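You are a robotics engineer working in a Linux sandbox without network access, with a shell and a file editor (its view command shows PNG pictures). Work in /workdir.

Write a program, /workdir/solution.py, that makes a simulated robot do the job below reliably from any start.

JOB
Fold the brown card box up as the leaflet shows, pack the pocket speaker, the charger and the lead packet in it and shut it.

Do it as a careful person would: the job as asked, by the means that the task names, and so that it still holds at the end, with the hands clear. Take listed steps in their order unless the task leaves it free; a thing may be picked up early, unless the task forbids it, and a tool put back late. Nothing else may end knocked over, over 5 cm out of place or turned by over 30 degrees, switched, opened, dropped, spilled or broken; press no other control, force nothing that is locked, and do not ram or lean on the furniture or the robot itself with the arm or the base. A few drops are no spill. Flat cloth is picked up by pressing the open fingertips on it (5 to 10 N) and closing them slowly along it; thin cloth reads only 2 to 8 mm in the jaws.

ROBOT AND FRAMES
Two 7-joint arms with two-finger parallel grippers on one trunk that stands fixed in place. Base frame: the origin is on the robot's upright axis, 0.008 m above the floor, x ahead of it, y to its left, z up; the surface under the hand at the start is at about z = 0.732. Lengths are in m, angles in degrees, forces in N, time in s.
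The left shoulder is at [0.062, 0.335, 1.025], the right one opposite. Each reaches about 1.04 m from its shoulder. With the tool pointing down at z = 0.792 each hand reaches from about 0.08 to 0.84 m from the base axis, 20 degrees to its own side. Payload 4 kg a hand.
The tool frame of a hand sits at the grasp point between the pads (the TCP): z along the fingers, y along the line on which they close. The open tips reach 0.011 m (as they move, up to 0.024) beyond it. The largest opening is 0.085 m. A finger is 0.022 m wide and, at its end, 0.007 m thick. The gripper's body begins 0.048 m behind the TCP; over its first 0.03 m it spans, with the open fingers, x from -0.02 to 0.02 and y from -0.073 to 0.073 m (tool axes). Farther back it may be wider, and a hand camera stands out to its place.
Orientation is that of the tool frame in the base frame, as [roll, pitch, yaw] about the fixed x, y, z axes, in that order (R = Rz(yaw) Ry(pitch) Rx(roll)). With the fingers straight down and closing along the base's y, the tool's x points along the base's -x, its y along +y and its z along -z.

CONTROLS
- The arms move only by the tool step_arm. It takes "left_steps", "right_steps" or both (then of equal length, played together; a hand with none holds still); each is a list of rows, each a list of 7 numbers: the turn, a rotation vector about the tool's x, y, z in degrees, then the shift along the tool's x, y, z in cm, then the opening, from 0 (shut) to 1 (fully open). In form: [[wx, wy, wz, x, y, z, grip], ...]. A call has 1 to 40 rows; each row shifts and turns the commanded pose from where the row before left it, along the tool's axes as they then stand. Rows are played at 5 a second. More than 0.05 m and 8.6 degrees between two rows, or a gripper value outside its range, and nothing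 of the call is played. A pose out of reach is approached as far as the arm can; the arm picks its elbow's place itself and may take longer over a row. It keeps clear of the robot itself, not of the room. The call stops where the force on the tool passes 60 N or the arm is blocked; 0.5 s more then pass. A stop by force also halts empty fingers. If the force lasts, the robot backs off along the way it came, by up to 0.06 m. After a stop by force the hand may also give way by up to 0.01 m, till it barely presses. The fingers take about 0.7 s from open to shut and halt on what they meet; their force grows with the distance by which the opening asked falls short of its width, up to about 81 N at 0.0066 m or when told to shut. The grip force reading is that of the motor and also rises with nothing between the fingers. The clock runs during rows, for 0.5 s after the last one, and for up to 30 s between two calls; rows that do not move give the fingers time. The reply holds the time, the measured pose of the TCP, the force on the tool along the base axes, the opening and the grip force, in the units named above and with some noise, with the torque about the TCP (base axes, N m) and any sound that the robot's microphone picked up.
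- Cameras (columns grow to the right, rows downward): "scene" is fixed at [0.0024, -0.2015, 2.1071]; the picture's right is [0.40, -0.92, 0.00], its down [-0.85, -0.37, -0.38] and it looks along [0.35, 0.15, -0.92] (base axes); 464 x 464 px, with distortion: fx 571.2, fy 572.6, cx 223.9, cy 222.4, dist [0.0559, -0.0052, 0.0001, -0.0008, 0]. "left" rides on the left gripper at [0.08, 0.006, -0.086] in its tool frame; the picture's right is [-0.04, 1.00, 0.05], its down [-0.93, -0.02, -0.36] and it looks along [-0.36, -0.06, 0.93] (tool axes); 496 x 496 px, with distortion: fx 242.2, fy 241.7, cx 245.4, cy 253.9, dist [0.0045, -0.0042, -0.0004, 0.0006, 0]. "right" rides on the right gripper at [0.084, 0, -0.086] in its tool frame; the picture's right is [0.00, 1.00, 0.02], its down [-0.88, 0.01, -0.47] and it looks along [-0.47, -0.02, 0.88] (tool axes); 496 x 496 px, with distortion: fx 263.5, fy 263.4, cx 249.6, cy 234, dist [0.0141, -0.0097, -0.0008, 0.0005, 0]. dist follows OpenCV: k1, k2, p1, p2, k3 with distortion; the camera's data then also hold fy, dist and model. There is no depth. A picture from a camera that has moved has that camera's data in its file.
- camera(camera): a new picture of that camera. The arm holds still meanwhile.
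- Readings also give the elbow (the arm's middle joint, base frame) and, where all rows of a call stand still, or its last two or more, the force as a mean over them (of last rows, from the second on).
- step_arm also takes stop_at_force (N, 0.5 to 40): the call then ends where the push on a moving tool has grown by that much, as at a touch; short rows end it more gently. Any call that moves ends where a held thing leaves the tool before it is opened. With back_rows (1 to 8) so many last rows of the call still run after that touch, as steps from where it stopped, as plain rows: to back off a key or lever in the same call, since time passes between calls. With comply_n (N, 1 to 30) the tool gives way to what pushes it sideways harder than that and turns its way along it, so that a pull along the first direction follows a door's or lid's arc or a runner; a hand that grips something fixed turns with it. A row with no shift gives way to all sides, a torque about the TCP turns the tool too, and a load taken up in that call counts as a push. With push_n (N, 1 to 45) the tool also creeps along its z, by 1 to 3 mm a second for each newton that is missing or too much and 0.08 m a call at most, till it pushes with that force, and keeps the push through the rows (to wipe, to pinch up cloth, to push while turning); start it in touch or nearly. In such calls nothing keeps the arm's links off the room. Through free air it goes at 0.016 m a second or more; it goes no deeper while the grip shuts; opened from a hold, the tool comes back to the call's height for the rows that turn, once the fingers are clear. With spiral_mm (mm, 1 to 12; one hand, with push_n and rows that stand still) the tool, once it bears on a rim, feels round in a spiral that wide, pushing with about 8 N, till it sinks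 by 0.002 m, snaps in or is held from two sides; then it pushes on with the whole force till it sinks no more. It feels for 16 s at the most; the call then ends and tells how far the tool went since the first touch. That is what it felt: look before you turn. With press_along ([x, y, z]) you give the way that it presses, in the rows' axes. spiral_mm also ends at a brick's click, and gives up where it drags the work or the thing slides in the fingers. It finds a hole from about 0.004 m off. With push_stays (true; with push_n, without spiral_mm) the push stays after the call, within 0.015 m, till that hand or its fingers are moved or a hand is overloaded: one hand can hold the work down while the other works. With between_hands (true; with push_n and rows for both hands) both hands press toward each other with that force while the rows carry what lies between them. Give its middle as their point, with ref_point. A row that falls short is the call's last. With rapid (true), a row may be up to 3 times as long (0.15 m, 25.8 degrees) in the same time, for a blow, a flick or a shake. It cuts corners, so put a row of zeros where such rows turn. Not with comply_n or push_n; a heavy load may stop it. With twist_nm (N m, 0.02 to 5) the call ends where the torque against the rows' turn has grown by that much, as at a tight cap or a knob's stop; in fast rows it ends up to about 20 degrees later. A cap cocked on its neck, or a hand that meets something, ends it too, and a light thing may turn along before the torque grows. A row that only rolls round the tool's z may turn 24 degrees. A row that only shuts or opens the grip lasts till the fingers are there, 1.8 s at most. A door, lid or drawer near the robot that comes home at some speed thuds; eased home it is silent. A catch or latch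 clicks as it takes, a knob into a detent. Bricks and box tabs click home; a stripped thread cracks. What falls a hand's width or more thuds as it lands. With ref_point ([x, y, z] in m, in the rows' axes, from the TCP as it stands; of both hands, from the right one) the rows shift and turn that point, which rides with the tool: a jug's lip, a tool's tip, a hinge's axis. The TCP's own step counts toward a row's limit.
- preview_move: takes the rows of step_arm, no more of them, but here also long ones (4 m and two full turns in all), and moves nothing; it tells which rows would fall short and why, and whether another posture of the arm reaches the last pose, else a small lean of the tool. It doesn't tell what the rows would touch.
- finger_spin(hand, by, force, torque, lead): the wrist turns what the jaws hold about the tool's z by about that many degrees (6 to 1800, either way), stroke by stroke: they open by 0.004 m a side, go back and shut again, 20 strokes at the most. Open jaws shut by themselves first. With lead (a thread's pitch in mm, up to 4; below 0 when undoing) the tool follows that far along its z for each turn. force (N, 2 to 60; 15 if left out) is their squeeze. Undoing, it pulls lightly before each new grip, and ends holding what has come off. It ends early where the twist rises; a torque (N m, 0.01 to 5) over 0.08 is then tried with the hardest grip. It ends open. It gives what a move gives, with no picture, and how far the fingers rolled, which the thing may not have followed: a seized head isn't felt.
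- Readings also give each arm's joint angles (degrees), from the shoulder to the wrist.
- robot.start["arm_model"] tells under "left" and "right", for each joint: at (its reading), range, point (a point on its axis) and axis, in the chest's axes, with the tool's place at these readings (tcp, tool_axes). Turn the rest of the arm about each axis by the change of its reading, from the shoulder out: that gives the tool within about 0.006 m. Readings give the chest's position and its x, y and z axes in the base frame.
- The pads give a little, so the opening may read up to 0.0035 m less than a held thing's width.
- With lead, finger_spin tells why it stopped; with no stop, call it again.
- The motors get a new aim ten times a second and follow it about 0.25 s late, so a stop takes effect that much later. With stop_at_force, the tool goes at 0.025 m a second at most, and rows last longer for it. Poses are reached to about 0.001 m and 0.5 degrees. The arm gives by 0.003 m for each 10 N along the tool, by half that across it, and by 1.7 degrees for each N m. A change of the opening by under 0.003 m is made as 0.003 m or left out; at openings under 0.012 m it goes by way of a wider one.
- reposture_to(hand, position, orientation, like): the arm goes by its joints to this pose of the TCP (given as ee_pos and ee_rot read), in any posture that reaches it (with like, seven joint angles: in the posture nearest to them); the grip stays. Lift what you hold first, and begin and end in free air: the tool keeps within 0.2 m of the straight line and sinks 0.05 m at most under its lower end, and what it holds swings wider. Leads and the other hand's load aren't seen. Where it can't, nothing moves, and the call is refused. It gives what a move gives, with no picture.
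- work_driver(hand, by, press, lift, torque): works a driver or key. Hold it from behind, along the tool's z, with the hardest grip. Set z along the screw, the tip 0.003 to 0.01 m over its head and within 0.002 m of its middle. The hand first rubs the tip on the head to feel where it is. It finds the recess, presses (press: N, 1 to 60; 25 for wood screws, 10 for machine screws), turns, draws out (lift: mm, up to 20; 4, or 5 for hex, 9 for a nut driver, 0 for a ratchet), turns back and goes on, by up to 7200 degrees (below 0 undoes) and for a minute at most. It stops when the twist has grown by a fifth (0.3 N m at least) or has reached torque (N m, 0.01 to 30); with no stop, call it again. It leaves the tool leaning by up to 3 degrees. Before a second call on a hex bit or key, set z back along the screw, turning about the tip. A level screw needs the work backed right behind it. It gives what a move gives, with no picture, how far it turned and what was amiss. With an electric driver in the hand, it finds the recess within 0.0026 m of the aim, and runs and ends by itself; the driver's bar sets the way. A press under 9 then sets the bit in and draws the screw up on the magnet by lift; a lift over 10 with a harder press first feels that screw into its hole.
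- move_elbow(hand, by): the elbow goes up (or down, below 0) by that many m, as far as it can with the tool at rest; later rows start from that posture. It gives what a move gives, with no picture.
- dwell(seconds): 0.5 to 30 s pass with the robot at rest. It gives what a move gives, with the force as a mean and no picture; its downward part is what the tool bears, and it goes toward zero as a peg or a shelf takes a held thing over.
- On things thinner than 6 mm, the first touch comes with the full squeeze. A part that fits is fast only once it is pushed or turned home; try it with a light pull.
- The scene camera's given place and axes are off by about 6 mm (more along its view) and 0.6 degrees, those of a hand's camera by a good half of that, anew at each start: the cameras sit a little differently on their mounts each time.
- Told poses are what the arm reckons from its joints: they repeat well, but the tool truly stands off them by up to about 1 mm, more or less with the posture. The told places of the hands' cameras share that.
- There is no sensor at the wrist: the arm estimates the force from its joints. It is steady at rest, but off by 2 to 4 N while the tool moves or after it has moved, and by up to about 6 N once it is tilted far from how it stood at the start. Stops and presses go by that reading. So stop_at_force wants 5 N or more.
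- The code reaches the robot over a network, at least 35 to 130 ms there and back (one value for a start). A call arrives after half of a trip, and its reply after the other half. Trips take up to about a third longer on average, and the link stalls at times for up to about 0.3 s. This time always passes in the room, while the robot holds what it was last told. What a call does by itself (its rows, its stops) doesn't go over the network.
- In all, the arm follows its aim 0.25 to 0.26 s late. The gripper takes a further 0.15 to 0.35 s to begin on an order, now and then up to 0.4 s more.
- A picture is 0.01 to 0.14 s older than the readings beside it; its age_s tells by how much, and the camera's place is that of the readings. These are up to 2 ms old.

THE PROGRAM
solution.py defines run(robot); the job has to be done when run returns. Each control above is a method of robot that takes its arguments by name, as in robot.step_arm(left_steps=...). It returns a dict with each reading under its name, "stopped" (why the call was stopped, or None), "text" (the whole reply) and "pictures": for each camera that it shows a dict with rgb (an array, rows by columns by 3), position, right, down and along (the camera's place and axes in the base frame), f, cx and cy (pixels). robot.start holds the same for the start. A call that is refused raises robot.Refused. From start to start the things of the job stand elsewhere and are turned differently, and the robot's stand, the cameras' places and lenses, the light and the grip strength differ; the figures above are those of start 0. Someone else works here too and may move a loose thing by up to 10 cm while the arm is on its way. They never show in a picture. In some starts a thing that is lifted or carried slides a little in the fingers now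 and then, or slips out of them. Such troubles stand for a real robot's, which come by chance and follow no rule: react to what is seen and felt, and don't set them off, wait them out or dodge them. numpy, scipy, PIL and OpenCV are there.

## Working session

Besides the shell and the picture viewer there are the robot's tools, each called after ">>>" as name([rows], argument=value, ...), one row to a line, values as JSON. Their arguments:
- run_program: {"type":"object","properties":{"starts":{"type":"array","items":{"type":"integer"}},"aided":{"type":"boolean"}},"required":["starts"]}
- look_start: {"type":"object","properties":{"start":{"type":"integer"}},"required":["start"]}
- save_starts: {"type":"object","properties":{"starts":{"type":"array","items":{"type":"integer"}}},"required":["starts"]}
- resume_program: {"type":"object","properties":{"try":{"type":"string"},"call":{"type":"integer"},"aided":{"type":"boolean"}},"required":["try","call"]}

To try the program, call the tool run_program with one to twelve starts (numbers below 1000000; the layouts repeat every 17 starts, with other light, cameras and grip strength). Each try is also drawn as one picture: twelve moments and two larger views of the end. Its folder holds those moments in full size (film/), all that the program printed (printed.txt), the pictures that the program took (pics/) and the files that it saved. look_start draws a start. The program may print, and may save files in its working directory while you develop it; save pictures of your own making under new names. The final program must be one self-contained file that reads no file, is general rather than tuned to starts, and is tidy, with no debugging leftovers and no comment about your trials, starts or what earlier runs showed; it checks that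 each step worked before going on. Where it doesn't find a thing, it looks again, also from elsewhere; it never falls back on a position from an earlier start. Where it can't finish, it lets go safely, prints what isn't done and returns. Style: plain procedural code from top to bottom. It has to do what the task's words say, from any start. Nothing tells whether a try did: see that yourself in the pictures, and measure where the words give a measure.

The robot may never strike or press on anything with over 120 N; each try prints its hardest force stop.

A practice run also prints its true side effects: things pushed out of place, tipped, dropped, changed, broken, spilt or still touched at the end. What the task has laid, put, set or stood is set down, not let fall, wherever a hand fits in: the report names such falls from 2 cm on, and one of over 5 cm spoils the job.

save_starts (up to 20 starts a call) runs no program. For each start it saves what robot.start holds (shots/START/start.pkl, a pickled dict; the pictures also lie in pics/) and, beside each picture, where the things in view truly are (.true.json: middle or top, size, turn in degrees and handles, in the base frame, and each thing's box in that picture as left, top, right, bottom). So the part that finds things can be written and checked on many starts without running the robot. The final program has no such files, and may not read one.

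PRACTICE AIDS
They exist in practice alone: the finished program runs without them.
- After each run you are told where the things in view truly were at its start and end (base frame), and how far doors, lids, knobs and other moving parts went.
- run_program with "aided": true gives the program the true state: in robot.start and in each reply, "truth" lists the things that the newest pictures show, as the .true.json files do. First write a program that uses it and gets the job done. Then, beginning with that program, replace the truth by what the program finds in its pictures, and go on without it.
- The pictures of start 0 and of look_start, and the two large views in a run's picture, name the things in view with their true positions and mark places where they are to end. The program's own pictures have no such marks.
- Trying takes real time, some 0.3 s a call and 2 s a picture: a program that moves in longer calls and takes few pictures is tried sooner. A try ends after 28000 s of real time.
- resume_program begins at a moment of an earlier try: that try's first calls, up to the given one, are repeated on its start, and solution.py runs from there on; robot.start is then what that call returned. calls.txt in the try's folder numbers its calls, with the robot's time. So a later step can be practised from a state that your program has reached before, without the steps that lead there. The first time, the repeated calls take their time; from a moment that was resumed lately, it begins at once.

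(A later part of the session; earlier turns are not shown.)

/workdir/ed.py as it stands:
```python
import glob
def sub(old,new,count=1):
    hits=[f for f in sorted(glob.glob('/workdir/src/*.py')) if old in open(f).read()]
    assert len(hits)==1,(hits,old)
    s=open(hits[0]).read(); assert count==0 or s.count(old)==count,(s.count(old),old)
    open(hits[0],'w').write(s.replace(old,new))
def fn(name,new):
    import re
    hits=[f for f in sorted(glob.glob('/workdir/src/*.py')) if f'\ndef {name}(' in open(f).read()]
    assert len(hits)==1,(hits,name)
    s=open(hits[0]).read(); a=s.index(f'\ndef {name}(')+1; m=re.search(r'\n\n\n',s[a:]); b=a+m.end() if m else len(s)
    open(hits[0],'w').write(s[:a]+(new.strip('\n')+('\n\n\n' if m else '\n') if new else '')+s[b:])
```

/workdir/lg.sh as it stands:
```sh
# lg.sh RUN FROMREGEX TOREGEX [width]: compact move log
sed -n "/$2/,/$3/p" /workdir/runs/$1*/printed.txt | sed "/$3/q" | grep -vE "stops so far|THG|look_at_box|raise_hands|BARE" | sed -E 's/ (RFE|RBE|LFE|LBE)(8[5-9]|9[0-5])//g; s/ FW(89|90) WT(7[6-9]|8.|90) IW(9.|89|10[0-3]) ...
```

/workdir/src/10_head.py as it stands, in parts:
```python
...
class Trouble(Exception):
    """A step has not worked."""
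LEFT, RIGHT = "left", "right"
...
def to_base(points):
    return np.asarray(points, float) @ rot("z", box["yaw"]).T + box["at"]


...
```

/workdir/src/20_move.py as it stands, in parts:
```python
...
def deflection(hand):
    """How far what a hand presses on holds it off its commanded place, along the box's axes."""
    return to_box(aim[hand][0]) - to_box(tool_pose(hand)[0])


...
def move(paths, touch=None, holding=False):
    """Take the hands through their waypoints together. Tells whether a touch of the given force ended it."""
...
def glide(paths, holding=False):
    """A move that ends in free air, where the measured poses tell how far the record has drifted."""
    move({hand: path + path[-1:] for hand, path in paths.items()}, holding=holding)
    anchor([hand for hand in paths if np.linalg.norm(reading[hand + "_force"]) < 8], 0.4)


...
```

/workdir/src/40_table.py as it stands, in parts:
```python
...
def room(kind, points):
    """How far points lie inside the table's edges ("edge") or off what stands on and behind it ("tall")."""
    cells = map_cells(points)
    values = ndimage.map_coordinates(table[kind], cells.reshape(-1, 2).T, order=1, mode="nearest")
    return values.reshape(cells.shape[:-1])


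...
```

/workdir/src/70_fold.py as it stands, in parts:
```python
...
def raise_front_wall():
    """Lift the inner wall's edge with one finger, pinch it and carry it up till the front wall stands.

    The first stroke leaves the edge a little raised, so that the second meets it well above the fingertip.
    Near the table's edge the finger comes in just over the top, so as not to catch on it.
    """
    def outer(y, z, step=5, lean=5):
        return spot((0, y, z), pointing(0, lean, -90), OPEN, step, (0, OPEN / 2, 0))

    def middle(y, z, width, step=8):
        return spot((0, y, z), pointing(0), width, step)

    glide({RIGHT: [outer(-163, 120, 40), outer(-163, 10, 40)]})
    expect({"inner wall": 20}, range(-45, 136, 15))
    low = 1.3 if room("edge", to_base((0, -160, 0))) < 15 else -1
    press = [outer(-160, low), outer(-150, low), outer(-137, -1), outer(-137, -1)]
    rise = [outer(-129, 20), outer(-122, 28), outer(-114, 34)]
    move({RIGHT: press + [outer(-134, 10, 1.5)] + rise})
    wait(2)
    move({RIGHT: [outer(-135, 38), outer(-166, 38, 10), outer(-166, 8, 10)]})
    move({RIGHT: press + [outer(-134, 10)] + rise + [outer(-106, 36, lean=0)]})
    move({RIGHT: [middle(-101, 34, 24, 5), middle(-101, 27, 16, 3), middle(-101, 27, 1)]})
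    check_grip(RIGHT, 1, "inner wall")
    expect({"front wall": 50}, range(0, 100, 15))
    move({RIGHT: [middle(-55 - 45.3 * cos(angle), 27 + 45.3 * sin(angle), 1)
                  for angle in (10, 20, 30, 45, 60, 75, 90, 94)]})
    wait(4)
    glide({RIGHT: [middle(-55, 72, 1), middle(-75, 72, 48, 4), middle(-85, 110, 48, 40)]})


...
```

```bash
cd /workdir && cat src/20_move.py && cat mk.py
```

```text
# ---------------------------------------------------------------- moving the hands

def ask(control, **arguments):
    """Call one of the robot's controls, keep its readings and count the clicks that it heard."""
    try:
        reply = getattr(link["robot"], control)(**arguments)
    except link["robot"].Refused as refusal:
        raise Trouble(f"{control} was refused: {refusal}") from refusal
    reading.update(reply)
    box["clicks"] += " ".join(re.findall(r"heard: .*", reply["text"])).count("click")
    return reply


def wait(seconds):
    ask("dwell", seconds=seconds)


def opening(hand):
    return float(np.clip(reading[hand + "_grip_width"] * 1000, 0, OPEN))


def tool_pose(hand):
    """The measured TCP, tool axes and opening."""
    return np.array(reading[hand + "_ee_pos"]) * 1000, rot("xyz", reading[hand + "_ee_rot"]), opening(hand)


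def tip_length(width):
    """How far the fingertips stand beyond the TCP at an opening."""
    return np.sqrt(57.5 ** 2 - (width / 2 - 5.7) ** 2) - 33.4


def fingertips(hand):
    """The measured middle of the fingertips in the box frame."""
    place, axes, width = tool_pose(hand)
    return to_box(place + axes[:, 2] * tip_length(width))


def deflection(hand):
    """How far what a hand presses on holds it off its commanded place, along the box's axes."""
    return to_box(aim[hand][0]) - to_box(tool_pose(hand)[0])


def pointing(camera, lean=0, toward=0):
    """Tool axes with the fingers down, the camera at one azimuth and the wrist leaning toward another."""
    return rot("z", toward) @ rot("y", lean) @ rot("z", camera - toward) @ np.diag([1.0, -1, -1])


def azimuth(hand, axes):
    """Where the camera stands, counted within the range that the hand's wrist can roll through."""
    return wrap(np.degrees(np.arctan2(axes[1, 0] + axes[0, 1], axes[0, 0] - axes[1, 1])), 25 * SIDE[hand])


def waypoint(point, axes, width=0, step=40, offset=(0, 0, 0)):
    """A waypoint that brings the fingertips' middle, or a point of the tool offset from it, to a point."""
    return point - axes @ (vec(*offset) + (0, 0, tip_length(width))), axes, width, step


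def spot(point, axes, width=0, step=40, offset=(0, 0, 0)):
    """A waypoint given in the box frame."""
    return waypoint(to_base(point), rot("z", box["yaw"]) @ axes, width, step, offset)


def above(place, height, axes, width=0, step=40):
    """A waypoint at a height over a place on the table, given in the base frame."""
    return waypoint(vec(*place[:2], box["at"][2] + height), axes, width, step)


def shifted(pose, shift, step=40):
    """A waypoint that lies off a pose by a shift along the box's axes."""
    return pose[0] + rot("z", box["yaw"]) @ vec(*shift), pose[1], pose[2], step


def within_reach(hand, pose):
    """A waypoint, leaned about its fingertips to or from the shoulder as far as the wrist needs to get there."""
    place, axes, width, step = pose
    tips = place + axes[:, 2] * tip_length(width)
    pivot = np.cross(SHOULDER[hand] - tips, axes[:, 2])
    degree = Rotation.from_rotvec(pivot / np.linalg.norm(pivot), degrees=True).as_matrix()
    for _ in range(40):
        distance = np.linalg.norm(tips - axes[:, 2] * WRIST_HEIGHT - SHOULDER[hand])
        if WRIST_NEAREST <= distance <= WRIST_REACH:
            break
        axes = (degree if distance > WRIST_REACH else degree.T) @ axes
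    return waypoint(tips, axes, width, step)


def turn_between(first, second):
    return Rotation.from_matrix(first[1].T @ second[1]).as_rotvec(degrees=True)


def stretch(starts, ends):
    """For each hand, the poses row by row from a pose to a waypoint, the same number for both hands."""
    rolls, turns, count = {}, {}, 1
    for hand, start in starts.items():
        end = ends[hand]
        roll = azimuth(hand, end[1]) - azimuth(hand, start[1])
        rolls[hand] = roll if abs(roll) > 120 else 0
        turns[hand] = turn_between((None, rot("z", rolls[hand]) @ start[1]), end)
        count = max(count, np.linalg.norm(end[0] - start[0]) / end[3] - 1e-6,
                    (np.linalg.norm(turns[hand]) + abs(rolls[hand])) / 8.4)
    shares = np.linspace(0, 1, int(np.ceil(count)) + 1)[1:]
    return {hand: [(start[0] + (ends[hand][0] - start[0]) * share,
                    rot("z", rolls[hand] * share) @ start[1]
                    @ Rotation.from_rotvec(turns[hand] * share, degrees=True).as_matrix(),
                    start[2] + (ends[hand][2] - start[2]) * share) for share in shares]
            for hand, start in starts.items()}


def rows_along(poses):
    return [[*map(float, turn_between(first, second)), *map(float, first[1].T @ (second[0] - first[0]) / 10),
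             float(np.clip(second[2] / OPEN, 0, 1))] for first, second in zip(poses, poses[1:])]


def anchor(hands, share=1.0):
    """Draw the record of the commanded poses toward the measured ones."""
    for hand in hands:
        place, axes, width = aim[hand]
        turn = Rotation.from_rotvec(share * turn_between(aim[hand], tool_pose(hand)), degrees=True)
        aim[hand] = place + share * (tool_pose(hand)[0] - place), axes @ turn.as_matrix(), width


def move(paths, touch=None, holding=False):
    """Take the hands through their waypoints together. Tells whether a touch of the given force ended it."""
    trails = {hand: [aim[hand]] for hand in paths}
    for index in range(max(map(len, paths.values()))):
        ends = {hand: within_reach(hand, path[min(index, len(path) - 1)]) for hand, path in paths.items()}
        for hand, poses in stretch({hand: trail[-1] for hand, trail in trails.items()}, ends).items():
            trails[hand] += poses
    options = {"stop_at_force": touch} if touch else {}
    done, count = 0, min(map(len, trails.values())) - 1
    while done < count:
        rows = {hand + "_steps": rows_along([aim[hand]] + trail[done + 1:done + 41]) for hand, trail in trails.items()}
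        reply = ask("step_arm", **rows, **options)
        stop = re.search(r"stopped in row (\d+)", reply["text"])
        done = min(done + (int(stop.group(1)) if stop else 40), count)
        aim.update({hand: trail[done] for hand, trail in trails.items()})
        short = re.findall(r"short by ([\d.]+) m and ([\d.]+) degrees", reply["text"])
        if not reply["stopped"] and not short:
            continue
        anchor(HANDS if reply["stopped"] else [hand for hand in HANDS if hand + " hand out of reach" in reply["text"]])
        if any(float(metres) > 0.006 or float(degrees) > 4 for metres, degrees in short):
            raise Trouble("a pose is out of reach")
        if "as much as was asked" in reply["text"]:
            return True
        if "left the tool" in reply["text"] and not holding:
            done -= 1
        elif reply["stopped"]:
            raise Trouble(f"the arm stopped: {reply['stopped']}")
    return False


def glide(paths, holding=False):
    """A move that ends in free air, where the measured poses tell how far the record has drifted."""
    move({hand: path + path[-1:] for hand, path in paths.items()}, holding=holding)
    anchor([hand for hand in paths if np.linalg.norm(reading[hand + "_force"]) < 8], 0.4)


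def set_jaws(hand, width):
    move({hand: [(*aim[hand][:2], min(width, OPEN), 1)]})


def bear_down(hand, force):
    """Aim a hand that presses down as much deeper as the arm's give needs for a force in N."""
    more = deflection(hand)[2] * (force / max(reading[hand + "_force"][2], 1) - 1)
    move({hand: [shifted(aim[hand], (0, 0, np.clip(more, -13, 3)), 5)]})


def check_grip(hand, layers, what):
    """Make sure that the shut fingers hold so many layers of card."""
    wait(0.7)
    if not layers * CARD - 2 < opening(hand) < layers * CARD + 3:
        raise Trouble(f"the {hand} hand does not hold the {what}")


def outward(hand):
    """The azimuth of a hand's own side of the box."""
    return 90 - 90 * SIDE[hand]


def raise_hands(height):
    """Take the fingertips straight up to at least a height over the table."""
    paths = {hand: [shifted(aim[hand], (0, 0, height - fingertips(hand)[2]), 30)]
             for hand in HANDS if fingertips(hand)[2] < height - 5}
    if paths:
        move(paths)


def let_go():
    """Ease off, open whatever grips, and draw both hands back along their fingers and then up."""
    paths = {}
    for hand in HANDS:
        place, axes, width = tool_pose(hand)
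        width = min(width + 20, OPEN) if width > 1.5 else 0
        paths[hand] = [(place, axes, aim[hand][2], 5)] + [(place, axes, width, 5)] * 4
        paths[hand].append((place - axes[:, 2] * 60, axes, width, 12))
    move(paths)
    raise_hands(CLEAR)


import sys,glob,pickle,base64,zlib
# usage: mk.py final | [cheat] [last=N] [from=RUN[,RUN..]:STEP] [extra=file]
src=''.join(open(f).read() for f in sorted(glob.glob('/workdir/src/*.py')))
A=dict((a.split('=')+[1])[:2] for a in sys.argv[1:])
if 'final' not in A:
    res,first=None,0
    if 'from' in A:
        rs,first=A['from'].split(':'); first=int(first); L=[]
        for r in rs.split(','):
            D=pickle.load(open(f'/workdir/runs/{r}/dev.pkl','rb'))
            S=[s for s in D['states'] if s['step']==first][0]; S['table']={k:v.clip(-100,127).astype('int8') for k,v in D['table'].items()}
            L.append(S); print(r,'resume at call',S['call'])
        res=base64.b64encode(zlib.compress(pickle.dumps(L))).decode()
    src+=f"\nCHEAT={'cheat' in A}; FIRST={first}; LAST={A.get('last')}; RESUME={res!r}\n"+open('/workdir/dev/wrap.py').read()
    if 'extra' in A: src+=open(A['extra']).read()
open('/workdir/solution.py','w').write(src); compile(src,'s','exec')
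```

```bash
cd /workdir && cat src/10_head.py src/90_run.py && sed -n 1,214p src/40_table.py
```

```text
"""Fold the card box, pack the speaker, the charger and the lead packet, and shut it.

Lengths are in mm and angles in degrees. The box frame has its origin on the table under the
middle of the box's base, x toward its right side, y toward its lid and z up.
"""
import contextlib
import re

import cv2
import numpy as np
from scipy import ndimage
from scipy.optimize import least_squares
from scipy.spatial.transform import Rotation


class Trouble(Exception):
    """A step has not worked."""


LEFT, RIGHT = "left", "right"
HANDS = (LEFT, RIGHT)
SIDE = {LEFT: -1, RIGHT: 1}
OTHER = {LEFT: RIGHT, RIGHT: LEFT}
SHOULDER = {LEFT: np.array([62.0, 335, 1025]), RIGHT: np.array([62.0, -335, 1025])}
WRIST_NEAREST, WRIST_REACH = 260.0, 720.0   # from the shoulder
WRIST_HEIGHT = 333.0  # over the fingertips
OPEN = 85.0
CARD = 3.0
MOVED = 0.12    # the share of bare table in the box's place that shows it to have been moved
GREENS = (-0.09, -0.15, -0.22)  # rednesses under which a pixel counts as table: in glare, and with a colour cast
CLEAR = 190.0   # the height at which the fingertips pass over the box
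SPEAKER, CHARGER, PACKET = THINGS = ("pocket speaker", "charger", "lead packet")
THING_HEIGHT = 20.0
GRIP_HEIGHT, CARRY_HEIGHT = 7.0, 64.0   # of the fingertips, on a lying thing and over the box's walls
GRIPS = {SPEAKER: (2.8, 10), CHARGER: (2.8, 10), PACKET: (0.9, 1.3)}   # the jaws' bite and force; the packet crushes
SLOTS = {SPEAKER: (-43, 6, 150), CHARGER: (53, 3, 180), PACKET: (10, 6, 180)}   # x, y and the camera's azimuth


def mirrored(outline):
    return [(-x, y) for x, y in reversed(outline)]


def symmetric(half):
    return half + mirrored(half)


# Each panel of the flat blank: the panel it hangs on, the way it points, its crease's distance
# from the middle and its anticlockwise outline.
PANELS = {
    "base": (None, (0, 1), 0, symmetric([(86.5, -56.5), (86.5, 56.5)])),
    "front wall": ("base", (0, -1), 56.5, symmetric([(88.2, -101.9), (88.2, -56.5)])),
    "wall top": ("front wall", (0, -1), 101.9, symmetric([(83.4, -108.5), (83.4, -101.9)])),
    "inner wall": ("wall top", (0, -1), 108.5, symmetric(
        [(29.5, -151), (33, -154), (63, -154), (66.5, -151), (81, -151), (83.8, -108.5)])),
    "back wall": ("base", (0, 1), 56.5, symmetric([(86, 56.5), (86, 101.6)])),
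    "lid": ("back wall", (0, 1), 101.6, symmetric([(81.9, 101.6), (81.9, 204.7)])),
    "flap": ("lid", (0, 1), 204.7, symmetric([(76.3, 204.7), (64.8, 240.3)])),
}
for flank, turned in ((RIGHT, list), (LEFT, mirrored)):
    PANELS[flank + " side"] = ("base", (SIDE[flank], 0), 86.5, turned(
        [(86.5, -53.2), (131.4, -53.2), (131.4, 53.2), (86.5, 53.2)]))
    PANELS[flank + " front ear"] = (flank + " side", (0, -1), 53.2, turned(
        [(90, -53.2), (90, -111), (119.7, -111), (129.5, -91.5), (129.5, -53.2)]))
    PANELS[flank + " back ear"] = (flank + " side", (0, 1), 53.2, turned(
        [(90, 53.2), (129.5, 53.2), (129.5, 85), (119.7, 104.8), (90, 104.8)]))
    PANELS[flank + " wing"] = ("lid", (SIDE[flank], 0), 81.9, turned(
        [(81.9, 107.5), (93, 111.3), (103.3, 121.5), (118.3, 147), (118.3, 183), (81.9, 196.8)]))

BLANK_MIDDLE = (0, 44, 0)
WALLS = (86, 55)        # how far the walls stand from the middle
NOTCH = (115, 113.5)    # where a fingertip fits between a back ear and a wing
# Outlines in the box frame: the flat blank, what the fingers need of the table, and what the hands need over it.
BLANK = symmetric([(0, -154), (81, -154), (105, -125), (131, -95), (131, -30), (131, 30), (131, 90), (125, 140),
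                   (118, 185), (92, 213), (65, 241), (0, 241)])
FINGER_ROOM = symmetric([(20, -180), (85, -155), (142, -105), (165, -15), (165, 15), (142, 100), (120, 185), (65, 241)])
HAND_ROOM = [(240, -110), (270, -30), (300, 30), (300, 90), (270, 130), (230, 170), (170, 180), (120, 200), (70, 245),
             (0, 265), (-70, 265), (-140, 255), (-280, 230), (-350, 215)]
MAP_MIDDLE, MAP_REACH, MAP_STEP = np.array([500, 0]), 700, 5

link = {}       # the robot
reading = {}    # its newest readings
aim = {}        # each hand's commanded TCP, tool axes and opening
eyes = {}       # each hand camera's white balance and mounting error
box = {}        # the box's place and yaw, its crease angles, and the angles that its loose creases may have
table = {}      # maps of the room that the table leaves
things = {}     # the things that lie on the table, as last seen


# ---------------------------------------------------------------- geometry

def vec(*values):
    return np.array(values, float)


def sin(angle):
    return np.sin(np.radians(angle))


def cos(angle):
    return np.cos(np.radians(angle))


def wrap(angle, middle=0, period=360):
    return (angle - middle + period / 2) % period - period / 2 + middle


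def rot(axis, angle):
    return Rotation.from_euler(axis, angle, degrees=True).as_matrix()


def to_base(points):
    return np.asarray(points, float) @ rot("z", box["yaw"]).T + box["at"]


def to_box(points):
    return (np.asarray(points, float) - box["at"]) @ rot("z", box["yaw"])


def box_pose():
    return vec(*box["at"][:2], box["yaw"])


def set_box(x, y, yaw):
    box["at"] = vec(x, y, box["at"][2])
    box["yaw"] = float(yaw)


def panel_poses(folds):
    """Each panel's turn and shift from the flat blank to the given crease angles."""
    poses = {}
    for name, (parent, way, distance, _) in PANELS.items():
        turn = Rotation.from_rotvec(vec(way[1], -way[0], 0) * np.radians(folds[name])).as_matrix()
        crease = vec(way[0] * distance, way[1] * distance, CARD / 2)
        axes, shift = poses.get(parent, (np.eye(3), np.zeros(3)))
        poses[name] = axes @ turn, axes @ (crease - turn @ crease) + shift
    return poses


def folded(panels, points):
    """Where points of the flat blank, each on the panel of a given number, now are in the base frame."""
    axes, shifts = map(np.array, zip(*panel_poses(box["folds"]).values()))
    return to_base(np.einsum("nij,nj->ni", axes[panels], points) + shifts[panels])


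def panel_shapes(folds):
    """Each panel's corners and normal in the box frame."""
    poses = panel_poses(folds)
    return {name: (np.array([(x, y, CARD / 2) for x, y in panel[3]]) @ poses[name][0].T + poses[name][1],
                   poses[name][0][:, 2]) for name, panel in PANELS.items()}


# ---------------------------------------------------------------- the job

JOB = [
    ("finding the box", survey),
    ("bringing the box round", bring_blank),
    ("folding the right side", fold_side, RIGHT),
    ("folding the left side", fold_side, LEFT),
    ("folding the right ears", fold_ears, RIGHT),
    ("folding the left ears", fold_ears, LEFT),
    ("folding and locking the front wall", fold_front_wall),
    ("folding the back wall, the wings and the flap", fold_lid),
    *[(f"packing the {name}", pack, name) for name in THINGS],
    ("shutting the box", shut_box),
]


def begin(robot):
    for state in (reading, table, things):
        state.clear()
    link["robot"] = robot
    reading.update(robot.start)
    box.update(at=vec(0, 0, 740), yaw=0.0, folds=dict.fromkeys(PANELS, 0.0), loose={}, clicks=0)
    for hand in HANDS:
        aim[hand] = tool_pose(hand)
        eyes[hand] = {"gain": None, "error": np.zeros(6)}


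def run(robot):
    begin(robot)
    for index, (_, step, *arguments) in enumerate(JOB):
        try:
            persist(step, *arguments)
        except Trouble as trouble:
            print(f"Stopped, as {trouble}. Not done:", ", ".join(task[0] for task in JOB[index:]))
            with contextlib.suppress(Trouble):
                let_go()
            return
    print("The box is folded, packed and shut.")
# ---------------------------------------------------------------- finding the things and the free table

def classify_blob(top, foot, rgb, grid):
    """Which of the things a blob is, if any: its name, middle, width, length and heading."""
    def band(inner, outer):
        return (distance > inner) & (distance <= outer)

    def step(values, first, second):
        return np.median(values[first]) - np.median(values[second])

    red, blue, light = hues(rgb)
    distance = ndimage.distance_transform_edt(~top) - ndimage.distance_transform_edt(top)
    inside, rim, around = band(-5, -2), band(1, 3), band(6, 8)
    points = grid[top][:, :2]
    radii = np.linalg.norm(grid[band(-1.1, 0)][:, :2] - points.mean(axis=0), axis=1)
    yellow = np.mean(blue[top] < -0.35)
    cell = np.linalg.norm(grid[0, 1] - grid[0, 0])
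    greyer = step(red, inside, rim)
    distinct = greyer > 0.2 or step(light, rim, around) > 0.25
    if 13 < radii.mean() < 28 and radii.std() < 0.06 * radii.mean() and yellow < 0.05 and distinct:
        grille = (distance <= 3) & (red > np.median(red[rim]) + greyer / 2)
        across = 2 * np.sqrt(grille.sum() / np.pi) * cell / 0.78
        return {"name": SPEAKER, "at": points.mean(axis=0), "width": across, "length": across, "heading": None}
    if foot.sum() < 100:
        return None
    middle, sides, heading = cv2.minAreaRect(grid[foot][:, :2].astype(np.float32))
    width, length = sorted(sides)
    thing = {"at": vec(*middle), "width": width, "length": length, "heading": heading + 90 * (sides[0] < sides[1])}
    if not 26 < width < 46 or foot.sum() * cell ** 2 < 0.8 * width * length:
        return None
    if yellow > 0.1 and 48 < length < 74:
        return dict(thing, name=PACKET)
    if yellow < 0.03 and max(1.12 * width, 37) < length < 56 and step(light, inside, rim) > max(0.5 - greyer, 0):
        return dict(thing, name=CHARGER)
    return None


def things_in(view, middle, reach):
    """The things that a picture shows whole within reach of a point."""
    own_card = (view["card"] > 0) & ndimage.binary_dilation(box_mask(view, box["folds"]), iterations=3)
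    grid = ground(middle, reach, 1.5, THING_HEIGHT)
    places, under = project(view, grid), project(view, ground(middle, reach, 1.5, CARD))
    rgb = pixels(view["rgb"], places)
    found = []
    for green in GREENS:
        odd = ((view["red"] >= green) & ~own_card | view["fingers"]).astype(np.float32)
        tops = cv2.morphologyEx((pixels(odd, places, 1) > 0.5).astype(np.uint8), cv2.MORPH_OPEN, np.ones((3, 3)))
        feet = pixels(odd, under) > 0.5
        labels, _ = ndimage.label(tops)
        for label, window in enumerate(ndimage.find_objects(labels), 1):
            if not all(14 < part.stop - part.start < 70 for part in window):
                continue
            window = tuple(slice(max(part.start - 8, 0), part.stop + 8) for part in window)
            top = ndimage.binary_opening(ndimage.binary_fill_holes(labels[window] == label), iterations=3)
            foot = ndimage.binary_fill_holes(top & feet[window])
            thing = top.any() and classify_blob(top, foot, rgb[window], grid[window])
            if thing and all(np.linalg.norm(thing["at"] - other["at"]) > 25 for other in found):
                eye = camera_place(view) - vec(*thing["at"], box["at"][2])
                found.append(dict(thing, slant=np.linalg.norm(eye) ** 2 / eye[2]))
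    return found


def find_things(views, middle, reach):
    """Each thing as the nearest and steepest picture shows it; of two alike, the one nearer to the middle."""
    found = {}
    for thing in sorted((thing for view in views for thing in things_in(view, middle, reach)),
                        key=lambda thing: thing["slant"] + 3 * np.linalg.norm(thing["at"] - middle[:2])):
        if all(np.linalg.norm(thing["at"] - other["at"]) > 25 for other in found.values()):
            found.setdefault(thing["name"], thing)
    return found


def signed_distance(mask):
    """How far each cell of the table's map lies outside a mask."""
    return (ndimage.distance_transform_edt(~mask) - ndimage.distance_transform_edt(mask)) * MAP_STEP


def map_cells(points):
    return (np.asarray(points)[..., :2] - MAP_MIDDLE + MAP_REACH) / MAP_STEP


def room(kind, points):
    """How far points lie inside the table's edges ("edge") or off what stands on and behind it ("tall")."""
    cells = map_cells(points)
    values = ndimage.map_coordinates(table[kind], cells.reshape(-1, 2).T, order=1, mode="nearest")
    return values.reshape(cells.shape[:-1])


def placed(points, poses):
    """Points of the box frame's floor, in the base frame, for each of an array of the box's poses."""
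    x, y = np.array(points, float).T
    at_x, at_y, yaw = np.moveaxis(np.asarray(poses, float)[..., None], -2, 0)
    return np.stack([at_x + x * cos(yaw) - y * sin(yaw), at_y + x * sin(yaw) + y * cos(yaw)], axis=-1)


def swept(outline, poses):
    """How far each cell of the table's map lies off all that an outline covers at the poses."""
    mask = np.zeros((2 * MAP_REACH // MAP_STEP + 1,) * 2, np.uint8)
    for corners in map_cells(placed(outline, poses)):
        cv2.fillPoly(mask, [np.round(corners[:, ::-1] * 16).astype(np.int32)], 1, shift=4)
    return signed_distance(mask > 0)


def map_table(views):
    """Map the table's edges, which are long lines with green on both sides, and whatever is tall."""
    grid = ground(MAP_MIDDLE, MAP_REACH, MAP_STEP)
    green, detail = np.zeros(grid.shape[:2], bool), np.ones(grid.shape[:2])
    for view in views:
        places = project(view, grid)
        light = np.log(view["rgb"] + 10)
        contrast = np.abs(cv2.GaussianBlur(light, (0, 0), 1) - cv2.GaussianBlur(light, (0, 0), 2.5)).max(axis=2)
        detail = np.minimum(detail, ndimage.maximum_filter(pixels(contrast + view["fingers"], places, 1), 2))
        green |= pixels(view["card"], places) < -0.5
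    amid_green = ndimage.binary_erosion(ndimage.binary_dilation(green, iterations=2), iterations=6)
    lines = np.clip(detail / 0.025 - 1, 0, 1) * amid_green
    offsets = grid[..., :2] - to_base(BLANK_MIDDLE)[:2]
    bins = np.arange(60, 800, MAP_STEP)
    inside, facing = [], 180
    for turn, spread in ((0, 30), (-90, 2), (90, 2)):
        best = (0, 0, 0)
        for angle in facing + turn + np.arange(-spread, spread + 0.1, 0.5):
            sums = np.histogram(offsets[lines > 0] @ (cos(angle), sin(angle)), bins, weights=lines[lines > 0])[0]
            sums = sums - ndimage.median_filter(sums, 15)
            best = max(best, (sums.max() * MAP_STEP, angle, bins[sums.argmax()]))
        length, angle, distance = best
        if not turn:
            angle, distance = (angle, distance) if length > 250 else (180, 150)
            facing = angle
        if not turn or length > 150:
            inside.append(distance - offsets @ (cos(angle), sin(angle)))
    table["edge"] = np.min(inside, axis=0)
    tall = ~green & (inside[0] > 20) & (swept(BLANK, [box_pose()]) > 8)
    table["tall"] = signed_distance(ndimage.binary_opening(tall, np.ones((70 // MAP_STEP,) * 2)))


# ---------------------------------------------------------------- planning

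def lack(have, want):
    """The square of what is missing at the worst of the points along the last axis."""
    return np.maximum(want - have, 0).max(axis=-1) ** 2


def reach_left(hand, places, height):
    """How much farther a wrist could go than to a height over each of the places."""
    flat = np.linalg.norm(places - SHOULDER[hand][:2], axis=-1)
    return WRIST_REACH - np.hypot(flat, box["at"][2] + height - SHOULDER[hand][2])


def plan_work_pose():
    """The pose at which the box is best folded: front wall to the robot, in reach, with room around it."""
    poses = np.mgrid[425:640:10, -250:330:10, -114:-65:4].reshape(3, -1).T.astype(float)
    cost = (((poses - (480, 0, -90)) / (50, 120, 10)) ** 2).sum(axis=1)
    cost += lack(room("tall", placed(HAND_ROOM, poses)), 35) / 40
    cost += lack(room("edge", placed([(-90, -58), (90, -58), (-140, 0), (140, 0)], poses)), 75) / 150
    cost += lack(reach_left(LEFT, placed([(-112, 222)], poses), 365), 0) / 10
    cost += lack(reach_left(RIGHT, placed([(35, 57)], poses), 520), 0) / 10
    return poses[cost.argmin()]


def plan_route(goal):
    """Poses along which the blank slides to where it has room to turn, turns, and slides to the goal."""
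    start = box_pose()
    first, last = placed([BLANK_MIDDLE[:2]], [start, goal])[:, 0]
    turn = wrap(goal[2] - start[2])
    vias = np.vstack([first, last, np.mgrid[380:700:20, -300:360:20].reshape(2, -1).T])[:, None]
    before, turning, after = (np.clip(np.linspace(0, 3, 61) - leg, 0, 1) for leg in range(3))
    middles = first + (vias - first) * before[:, None] + (last - vias) * after[:, None]
    length = np.linalg.norm(vias - first, axis=2)[:, 0] + np.linalg.norm(vias - last, axis=2)[:, 0]
    best = (np.inf, None)
    for way in [turn] + [turn - 360 * np.sign(turn)] * int(abs(turn) > 150):
        yaws = np.broadcast_to(start[2] + way * turning, middles.shape[:2])
        routes = np.dstack([middles + np.dstack([sin(yaws), -cos(yaws)]) * BLANK_MIDDLE[1], yaws])
        notches = placed([(-NOTCH[0], NOTCH[1]), NOTCH], routes)
        cost = lack(room("tall", placed(BLANK, routes)), 45) / 10 + lack(room("tall", notches), 90) / 10
        cost += lack(room("edge", notches), 25) / 20 + lack(room("edge", middles[:, :, None]), 110) / 50
        cost += lack(notches[..., 0], 280) / 20
        for hand in HANDS:
            own = np.where((SIDE[hand] * sin(yaws) < 0.1)[..., None], notches[:, :, 1], notches[:, :, 0])
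            cost += lack(reach_left(hand, own[:, :, None], WRIST_HEIGHT + 70), 0) / 5
        cost = cost.mean(axis=1) + length / 50 + abs(way) / 30
        best = min(best, (cost.min(), routes[cost.argmin()]), key=lambda choice: choice[0])
    return best[1][np.append(True, np.abs(np.diff(best[1], axis=0)).max(axis=1) > 0.01)]


def plan_parking(near, hand, taken):
    """The nearest free place for a thing, off the cells that the work takes."""
    grid = ground(MAP_MIDDLE, MAP_REACH, MAP_STEP)[..., :2]
    cost = np.linalg.norm(grid - near, axis=2)
    needs = [(taken, 65, 3), (table["tall"], 120, 0.1), (table["edge"], 80, 0.3), (grid[..., 0], 320, 1),
             (reach_left(hand, grid, WRIST_HEIGHT + 130), 30, 1)]
    needs += [(np.linalg.norm(grid - thing["at"], axis=2), 120, 0.2) for thing in things.values()]
    for have, want, weight in needs:
        cost += lack(have[..., None], want) * weight
    return grid[np.unravel_index(cost.argmin(), cost.shape)]


def plan_grip(name, hand):
    """The tool axes that take a thing by its ends with room for the fingers and the camera."""
    thing = things[name]
    cameras = np.arange(0, 360, 15) if thing["heading"] is None else thing["heading"] + vec(-90, 90)
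    cameras = wrap(cameras, 25 * SIDE[hand])
    poses = np.array([(*thing["at"], camera) for camera in cameras])
    bearing = np.degrees(np.arctan2(*(thing["at"] - SHOULDER[hand][:2])[::-1]))
    cost = np.abs(cameras - azimuth(hand, aim[hand][1])) + 1e4 * (np.abs(cameras - bearing) > 160)
    cost += lack(room("tall", placed([(95, 0), (0, -73), (0, 73)], poses)), 30)
    cost += lack(placed([(95, 0)], poses)[..., 0], 220)
    fingers = placed([(0, way * (thing["length"] / 2 + 12)) for way in (-1, 1)], poses)
    off_walls = np.abs(to_box(np.pad(fingers, ((0, 0), (0, 0), (0, 1))))[..., :2]) - WALLS
    cost += lack(np.abs(off_walls.max(axis=2)), 18) * 3
    for other in things.keys() - {name}:
        cost += lack(np.linalg.norm(fingers - things[other]["at"], axis=2), things[other]["length"] / 2 + 25)
    return pointing(cameras[cost.argmin()])
```

```bash
cd /workdir && for r in 072_start132 076_start132 077_start134; do echo == $r; ./lg.sh $r 'step 6' 'step 7' 170 | head -24; done
```

```text
== 072_start132
== step 6 fold_front_wall () call 162 t=287
LOC 165 [0.88] 456 185 263  RS75 LS78 0.2s
166 293 fold:1271 L[-92 12 19] e[0 0 1] F[2 0 1] w36.4/0 R[60 -110 151] e[0 0 -1] F[-1 0 0] w84.8/0 |  
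169 295 fold:1273 L[-87 11 21] e[0 1 -1] F[2 -1 3] w2.8/69 |  
171 298 raise:1200 R[0 -121 14] e[0 0 0] F[-1 0 2] w84.8/0 |  
>> 172 ['stopped in row 25 (right hand): the arm was blocked (hand on something outside); the commanded pose is now the measured one']
172 304 raise:1204 R[0 -113 3] e[0 0 0] F[-1 0 3] w84.8/0 |  
the arm stopped: stopped in row 25 (right hand): the arm was blocked (hand on something outside); the commanded pose is now the measured one; trying again
173 307 let:347 L[-87 28 79] e[0 -1 0] F[1 0 -2] w22.8/0 R[-2 -118 61] e[0 2 1] F[-2 -1 0] w84.8/0 |  
LOC 177 [0.89] 455 186 263  IW2 RS75 LS83 0.2s
178 316 fold:1271 L[-92 13 19] e[0 -1 1] F[1 2 0] w36.4/0 R[60 -111 148] e[0 1 2] F[-1 0 1] w84.8/0 |  
181 318 fold:1273 L[-86 12 20] e[0 0 0] F[1 0 0] w2.8/69 |  
183 321 raise:1200 R[-1 -121 14] e[1 1 0] F[-1 -1 0] w84.8/0 |  
>> 184 ['stopped in row 25 (right hand): the arm was blocked (hand on something outside); the commanded pose is now the measured one']
184 327 raise:1204 R[0 -118 1] e[0 0 0] F[-2 -1 1] w84.8/0 |  
the arm stopped: stopped in row 25 (right hand): the arm was blocked (hand on something outside); the commanded pose is now the measured one; trying again
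185 330 let:347 L[-86 28 78] e[0 0 0] F[2 -1 0] w22.8/0 R[-1 -119 60] e[-1 -2 0] F[-1 0 0] w84.8/0 |  
LOC 189 [0.9] 455 185 263  IW2 RS76 LS82 0.2s
190 340 fold:1271 L[-92 13 20] e[0 -1 0] F[2 1 0] w35.6/0 R[60 -109 150] e[0 -2 0] F[-1 2 1] w84.8/0 |  
193 341 fold:1273 L[-86 13 20] e[0 -1 0] F[1 0 -1] w2.8/69 |  
195 344 raise:1200 R[0 -120 14] e[0 -1 -1] F[-1 0 0] w84.8/0 |  
>> 196 ['stopped in row 25 (right hand): the arm was blocked (hand on something outside); the commanded pose is now the measured one']
196 350 raise:1204 R[-1 -115 2] e[0 0 0] F[-2 -1 1] w84.8/1 |  
Stopped, as the arm stopped: stopped in row 25 (right hand): the arm was blocked (hand on something outside); the commanded pose is now the measured one. Not done: foldin
== 076_start132
== step 6 fold_front_wall () call 162 t=287
LOC 165 [0.92] 455 185 263 err[-0.0 -0.5 0.2 -0.3] t0 RS75/73 LS78/74 0.2s
166 293 fold:1276 L[-93 11 19] e[1 1 1] F[2 1 0] w36.4/0 R[60 -110 150] e[0 0 -1] F[-1 0 0] w84.8/0 | RS73 LS74 err[-0.0 -0.5 0.2 -0.3]
169 295 fold:1278 L[-87 12 20] e[0 0 0] F[0 0 0] w2.8/69 | RS73 err[-0.0 -0.5 0.2 -0.3]
171 298 raise:1201 R[0 -121 14] e[0 0 0] F[-1 0 1] w84.8/0 | RS73 err[-0.0 -0.5 0.2 -0.3]
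172 303 raise:1206 R[0 -72 37] e[0 0 0] F[0 0 -1] w84.8/0 | RS73 err[0.1 -1.4 0.2 -0.3]
174 309 raise:1208 R[0 -123 12] e[0 0 0] F[0 0 1] w84.8/0 | RS73 err[-0.0 -0.5 0.2 -0.3]
175 314 raise:1209 R[-1 -64 38] e[1 0 -2] F[0 -1 2] w84.8/0 | RS73 err[-0.0 -0.5 0.2 -0.3]
176 317 raise:1210 R[0 -101 28] e[0 0 -1] F[-1 0 2] w0.0/59 | RS73 err[-0.0 -0.5 0.2 -0.3]
the right hand does not hold the inner wall; trying again
178 322 let:347 L[-87 28 79] e[0 0 -1] F[2 1 -1] w22.8/0 R[0 -100 90] e[0 -1 -2] F[-1 -1 0] w0.0/60 | RS73 LS80 err[-0.0 -0.5 0.2 -0.3]
LOC 182 [0.92] 455 185 263 err[0.1 -0.3 0.2 -0.1] t0 IW3/0 RS75/73 LS83/80 0.2s
183 331 fold:1276 L[-92 12 20] e[0 0 0] F[3 2 2] w36.4/0 R[60 -110 150] e[0 0 0] F[-1 0 1] w85.0/0 | RS73 LS80 err[0.1 -0.3 0.2 -0.1]
186 334 fold:1278 L[-86 12 20] e[0 0 0] F[1 0 1] w2.8/69 | RS73 err[0.1 -0.3 0.2 -0.1]
188 337 raise:1201 R[0 -121 14] e[0 0 0] F[0 1 0] w85.0/0 | RS73 err[0.1 -0.3 0.2 -0.1]
189 342 raise:1206 R[0 -71 39] e[0 -1 -1] F[-1 -1 0] w85.0/0 | RS73 err[0.1 -0.3 0.2 -0.1]
191 348 raise:1208 R[0 -123 12] e[0 -1 0] F[-1 0 1] w85.0/0 | RS73 err[0.1 -0.3 0.2 -0.1]
192 352 raise:1209 R[0 -62 38] e[0 -1 -2] F[0 -1 0] w85.0/0 | RS73 err[0.1 -0.3 0.2 -0.1]
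193 356 raise:1210 R[0 -100 29] e[0 -1 -2] F[0 -1 1] w0.0/56 | RS73 err[0.1 -0.3 0.2 -0.1]
the right hand does not hold the inner wall; trying again
195 360 let:347 L[-86 27 78] e[0 0 0] F[1 1 -1] w22.8/0 R[0 -100 90] e[0 -1 -2] F[0 0 1] w0.0/56 | RS73 LS80 err[0.1 -0.3 0.2 -0.1]
LOC 199 [0.94] 456 185 263 err[-0.2 -0.6 0.2 0.0] t0 IW3/0 RS75/73 LS82/80 0.2s
200 370 fold:1276 L[-92 12 20] e[0 0 0] F[1 1 1] w36.4/0 R[60 -110 151] e[0 0 -1] F[0 2 0] w85.0/0 | RS73 LS80 err[-0.2 -0.6 0.2 0.0]
203 372 fold:1278 L[-87 12 20] e[0 0 -1] F[0 1 -1] w2.8/69 | RS73 err[-0.2 -0.6 0.2 0.0]
== 077_start134
== step 6 fold_front_wall () call 166 t=298
LOC 169 [0.91] 474 111 273 err[-1.4 -0.5 1.1 0.1] t0 RS77/74 LS75/74 0.2s
170 305 fold:1276 L[-92 13 19] e[0 0 1] F[-1 -1 0] w36.0/0 R[61 -110 150] e[-1 0 0] F[0 2 1] w85.0/0 | RS74 LS74 err[-1.4 -0.5 1.1 0.1]
173 307 fold:1278 L[-87 13 21] e[0 -1 -1] F[0 0 2] w2.9/34 | RS74 err[-0.3 0.5 0.1 0.1]
175 310 raise:1201 R[1 -121 14] e[-1 0 0] F[0 -1 0] w85.0/0 | RS74 err[-1.4 -0.5 1.1 0.1]
176 315 raise:1206 R[1 -78 41] e[-1 7 -3] F[4 -11 8] w85.0/1 L[-89 21 22] e[3 -8 -3] F[-4 10 3] w3.2/35 | FW1 WT19 IW35 RS74 err[-2.8 11.6 2.1 2.1] t1
178 321 raise:1208 R[0 -123 12] e[0 -1 0] F[-1 0 0] w85.0/0 | WT6 IW16 RS74 err[-0.4 -0.5 1.1 0.1]
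179 326 raise:1209 R[0 -66 37] e[0 2 -1] F[1 -3 3] w85.0/0 | FW9 WT22 IW54 RS74 err[-1.2 3.5 1.1 0.1]
180 329 raise:1210 R[0 -104 29] e[0 3 -2] F[2 -4 3] w3.2/35 | FW3 WT20 IW68 RS74 err[-1.2 3.5 1.1 1.1]
182 334 raise:1213 R[-1 -53 76] e[1 1 -4] F[-1 -4 3] w3.2/35 | FW90 WT4 IW-3 RS74 err[-1.2 2.5 1.1 0.1]
184 341 raise:1216 R[1 -84 112] e[-1 -1 -2] F[-1 0 -1] w48.0/0 | FW50 WT8 IW15 RS74 err[-0.4 -0.5 1.1 0.1]
185 345 roll:1233 R[73 -120 44] e[-1 0 -1] F[-1 -1 0] w82.8/0 | FW50 WT8 IW15 RS74 err[-0.4 -0.5 1.1 0.1]
186 350 roll:1235 R[44 -11 37] e[0 0 -3] F[5 -6 8] w84.0/4 | FW91 WT40 IW62 RS92 err[-3.1 4.6 1.1 1.1]
187 353 roll:1237 R[34 -63 33] e[2 -2 -3] F[-1 1 4] w83.2/2 | FW88 WT40 IW68 RS82 err[-0.4 -1.5 1.1 0.1]
188 357 fold:1243 R[35 -42 37] e[1 0 -1] F[-3 -2 0] w35.6/3 | FW87 WT38 IW77 RS82 err[-0.3 0.5 0.1 0.1]
189 360 fold:1244 R[36 -44 8] e[0 -1 -3] F[0 -1 5] w27.6/3 | FW89 WT40 IW114 RS86 err[-0.3 0.5 1.1 0.1]
190 363 fold:1245 R[36 -53 10] e[0 -1 0] F[1 -1 -1] w9.2/27 | FW91 WT58 IW121 RS88 LS91 err[-0.3 0.5 3.1 0.1] t1
192 367 fold:1287 L[-87 13 75] e[1 0 0] F[0 0 0] w30.0/0 | FW91 WT59 IW120 RS88 LS91 err[-0.3 1.5 4.1 0.1] t1
193 370 lock:1257 L[-59 -53 59] e[0 1 0] F[0 1 2] w0.0/32 | FW91 WT59 IW120 RS88 LS91 err[-0.3 1.5 4.1 0.1] t1
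194 373 lock:1259 L[-59 -52 54] e[-1 0 -12] F[0 -5 32] w0.0/32 R[36 -52 9] e[0 -1 1] F[0 3 -4] w9.2/26 | FW90 WT60 IW119 RS88 LS91 err[-0.3 1.5 2.1 0.1] t1
>> 195 ['heard: click, click']
195 375 lock:1260 R[36 -53 11] e[0 0 -1] F[1 0 1] w10.4/0 L[-59 -50 52] e[-1 -2 -10] F[1 0 24] w0.0/30 | LS91 err[-0.3 1.5 0.1 -0.9]
196 377 lock:1265 L[-59 -50 51] e[-1 -2 -16] F[0 -2 37] w0.0/30 R[36 -53 12] e[0 0 -2] F[1 1 0] w14.4/0 | FW91 WT89 IW91 LS91 err[-0.3 1.5 0.1 -0.9]
197 377 bear:316 L[-59 -50 51] e[-1 -2 -17] F[0 -3 41] w0.0/30 | FW91 WT90 IW90 LS91 err[-0.3 1.5 0.1 -0.9]
```

```bash
cd /workdir && cat > tmp/e.py <<'EOF'
from ed import *
sub('''    The first stroke leaves the edge a little raised, so that the second meets it well above the fingertip.
    Near the table's edge the finger comes in just over the top, so as not to catch on it.
''','''    The first stroke leaves the edge a little raised, so that the second meets it well above the fingertip.
    A push that the left hand doesn't feel has caught the table's edge, and is made again a little higher.
''')
sub('''    glide({RIGHT: [outer(-163, 120, 40), outer(-163, 10, 40)]})
''','''    def push_edge():
        for z in np.arange(-1, 2, 0.5):
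            move({RIGHT: [outer(y, z) for y in (-160, -160, -150, -137, -137)]})
            if deflection(RIGHT)[1] + deflection(LEFT)[1] < 7:
                return
        raise Trouble("the finger does not get to the inner wall's edge")

    glide({RIGHT: [outer(-163, 120, 40), outer(-163, 10, 40)]})
''')
sub('''    low = 1.3 if room("edge", to_base((0, -160, 0))) < 15 else -1
    press = [outer(-160, low), outer(-150, low), outer(-137, -1), outer(-137, -1)]
''','')
sub('''    move({RIGHT: press + [outer(-134, 10, 1.5)] + rise})''','''    push_edge()
    move({RIGHT: [outer(-134, 10, 1.5)] + rise})''')
sub('''    move({RIGHT: press + [outer(-134, 10)] + rise + [outer(-106, 36, lean=0)]})''','''    push_edge()
    move({RIGHT: [outer(-134, 10)] + rise + [outer(-106, 36, lean=0)]})''')
EOF
PYTHONPATH=. python3 tmp/e.py && python3 mk.py from=072_start132,072_start134,072_start125:6 last=7
```

```text
072_start132 resume at call 162
072_start134 resume at call 166
072_start125 resume at call 164
```

>>> resume_program(try="072_start132", call=162, aided=true)

```text
start 132: the program ran to its end; ended at 388 s after 41 calls; force stops 0; side effects: none; picture: runs/079_start132/film.png
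truly, at the start (base frame, m): brown card box middle [0.452, 0.083, 0.735], turned -120.0 degrees; pocket speaker middle [0.598, 0.235, 0.744], turned 71.0 degrees; brown card box inside top [0.453, 0.082, 0.737], turned -120.0 degrees; charger middle [0.517, 0.339, 0.744], turned 125.0 degrees; lead packet middle [0.518, -0.254, 0.743], turned 162.0 degrees; brown card box left front ear middle [0.436, 0.218, 0.735], turned to -0.0 degrees (shut 90.0, open 0.0); brown card box left side middle [0.506, 0.177, 0.735], turned to 0.0 degrees (shut 90.0, open 0.0); brown card box right back ear middle [0.465, -0.051, 0.735], turned to 0.0 degrees (shut 90.0, open 0.0); brown card box right lid wing middle [0.537, -0.08, 0.735], turned to 0.0 degrees (shut 90.0, open 0.0); brown card box right side middle [0.397, -0.012, 0.735], turned to 0.0 degrees (shut 90.0, open 0.0); brown card box left back ear middle [0.574, 0.137, 0.735], turned to 0.0 degrees (shut 90.0, open 0.0); brown card box back wall middle [0.52, 0.043, 0.735], turned to -0.0 degrees (shut 90.0, open 0.0); brown card box lid middle [0.584, 0.006, 0.735], turned to -0.0 degrees (shut 90.0, open 0.0); brown card box right front ear middle [0.326, 0.029, 0.735], turned to -0.0 degrees (shut 90.0, open 0.0); brown card box front wall middle [0.383, 0.122, 0.735], turned to -0.0 degrees (shut 90.0, open 0.0); brown card box wall top middle [0.361, 0.135, 0.735], turned to -0.0 degrees (shut 90.0, open 0.0)
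truly, at the end (base frame, m): brown card box middle [0.457, 0.185, 0.735], turned -97.0 degrees; pocket speaker middle [0.655, 0.351, 0.744], turned 71.0 degrees; brown card box inside top [0.458, 0.184, 0.737], turned -97.0 degrees; charger middle [0.541, 0.384, 0.744], turned 125.0 degrees; lead packet middle [0.518, -0.254, 0.743], turned 162.0 degrees; brown card box left side middle [0.467, 0.271, 0.758], turned to 89.6 degrees (shut 90.0, open 0.0); brown card box right side middle [0.446, 0.099, 0.758], turned to 89.6 degrees (shut 90.0, open 0.0); brown card box right back ear middle [0.502, 0.117, 0.758], turned to 89.9 degrees (shut 90.0, open 0.0); brown card box left back ear middle [0.518, 0.239, 0.758], turned to 88.8 degrees (shut 90.0, open 0.0); brown card box wall top middle [0.404, 0.191, 0.78], turned to 93.0 degrees (shut 90.0, open 0.0); brown card box inner wall middle [0.407, 0.191, 0.758], turned to 86.1 degrees (shut 90.0, open 0.0); brown card box front wall middle [0.4, 0.192, 0.758], turned to 89.4 degrees (shut 90.0, open 0.0); brown card box right lid wing middle [0.599, 0.068, 0.735], turned to 0.0 degrees (shut 90.0, open 0.0); brown card box back wall middle [0.535, 0.175, 0.735], turned to -0.0 degrees (shut 90.0, open 0.0); brown card box left lid wing middle [0.623, 0.263, 0.735], turned to 0.1 degrees (shut 90.0, open 0.0); brown card box lid middle [0.609, 0.166, 0.735], turned to 0.0 degrees (shut 90.0, open 0.0)
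truly, parts that move: brown card box left front ear turns from 90 (shut) to 0 (open) degrees: -0 at the start, -0 to 90.1 on the way, 89.6 at the end; brown card box left side turns from 90 (shut) to 0 (open) degrees: 0 at the start, 0 to 90.3 on the way, 89.6 at the end; brown card box right back ear turns from 90 (shut) to 0 (open) degrees: 0 at the start, 0 to 90.1 on the way, 89.9 at the end; brown card box right lid wing turns from 90 (shut) to 0 (open) degrees: 0 at the start, 0 to 0 on the way, 0 at the end; brown card box right side turns from 90 (shut) to 0 (open) degrees: 0 at the start, 0 to 92 on the way, 89.6 at the end; brown card box left back ear turns from 90 (shut) to 0 (open) degrees: 0 at the start, 0 to 88.9 on the way, 88.8 at the end; brown card box back wall turns from 90 (shut) to 0 (open) degrees: -0 at the start, -0.2 to 0.2 on the way, -0 at the end; brown card box lid turns from 90 (shut) to 0 (open) degrees: -0 at the start, -0 to -0 on the way, 0 at the end
```

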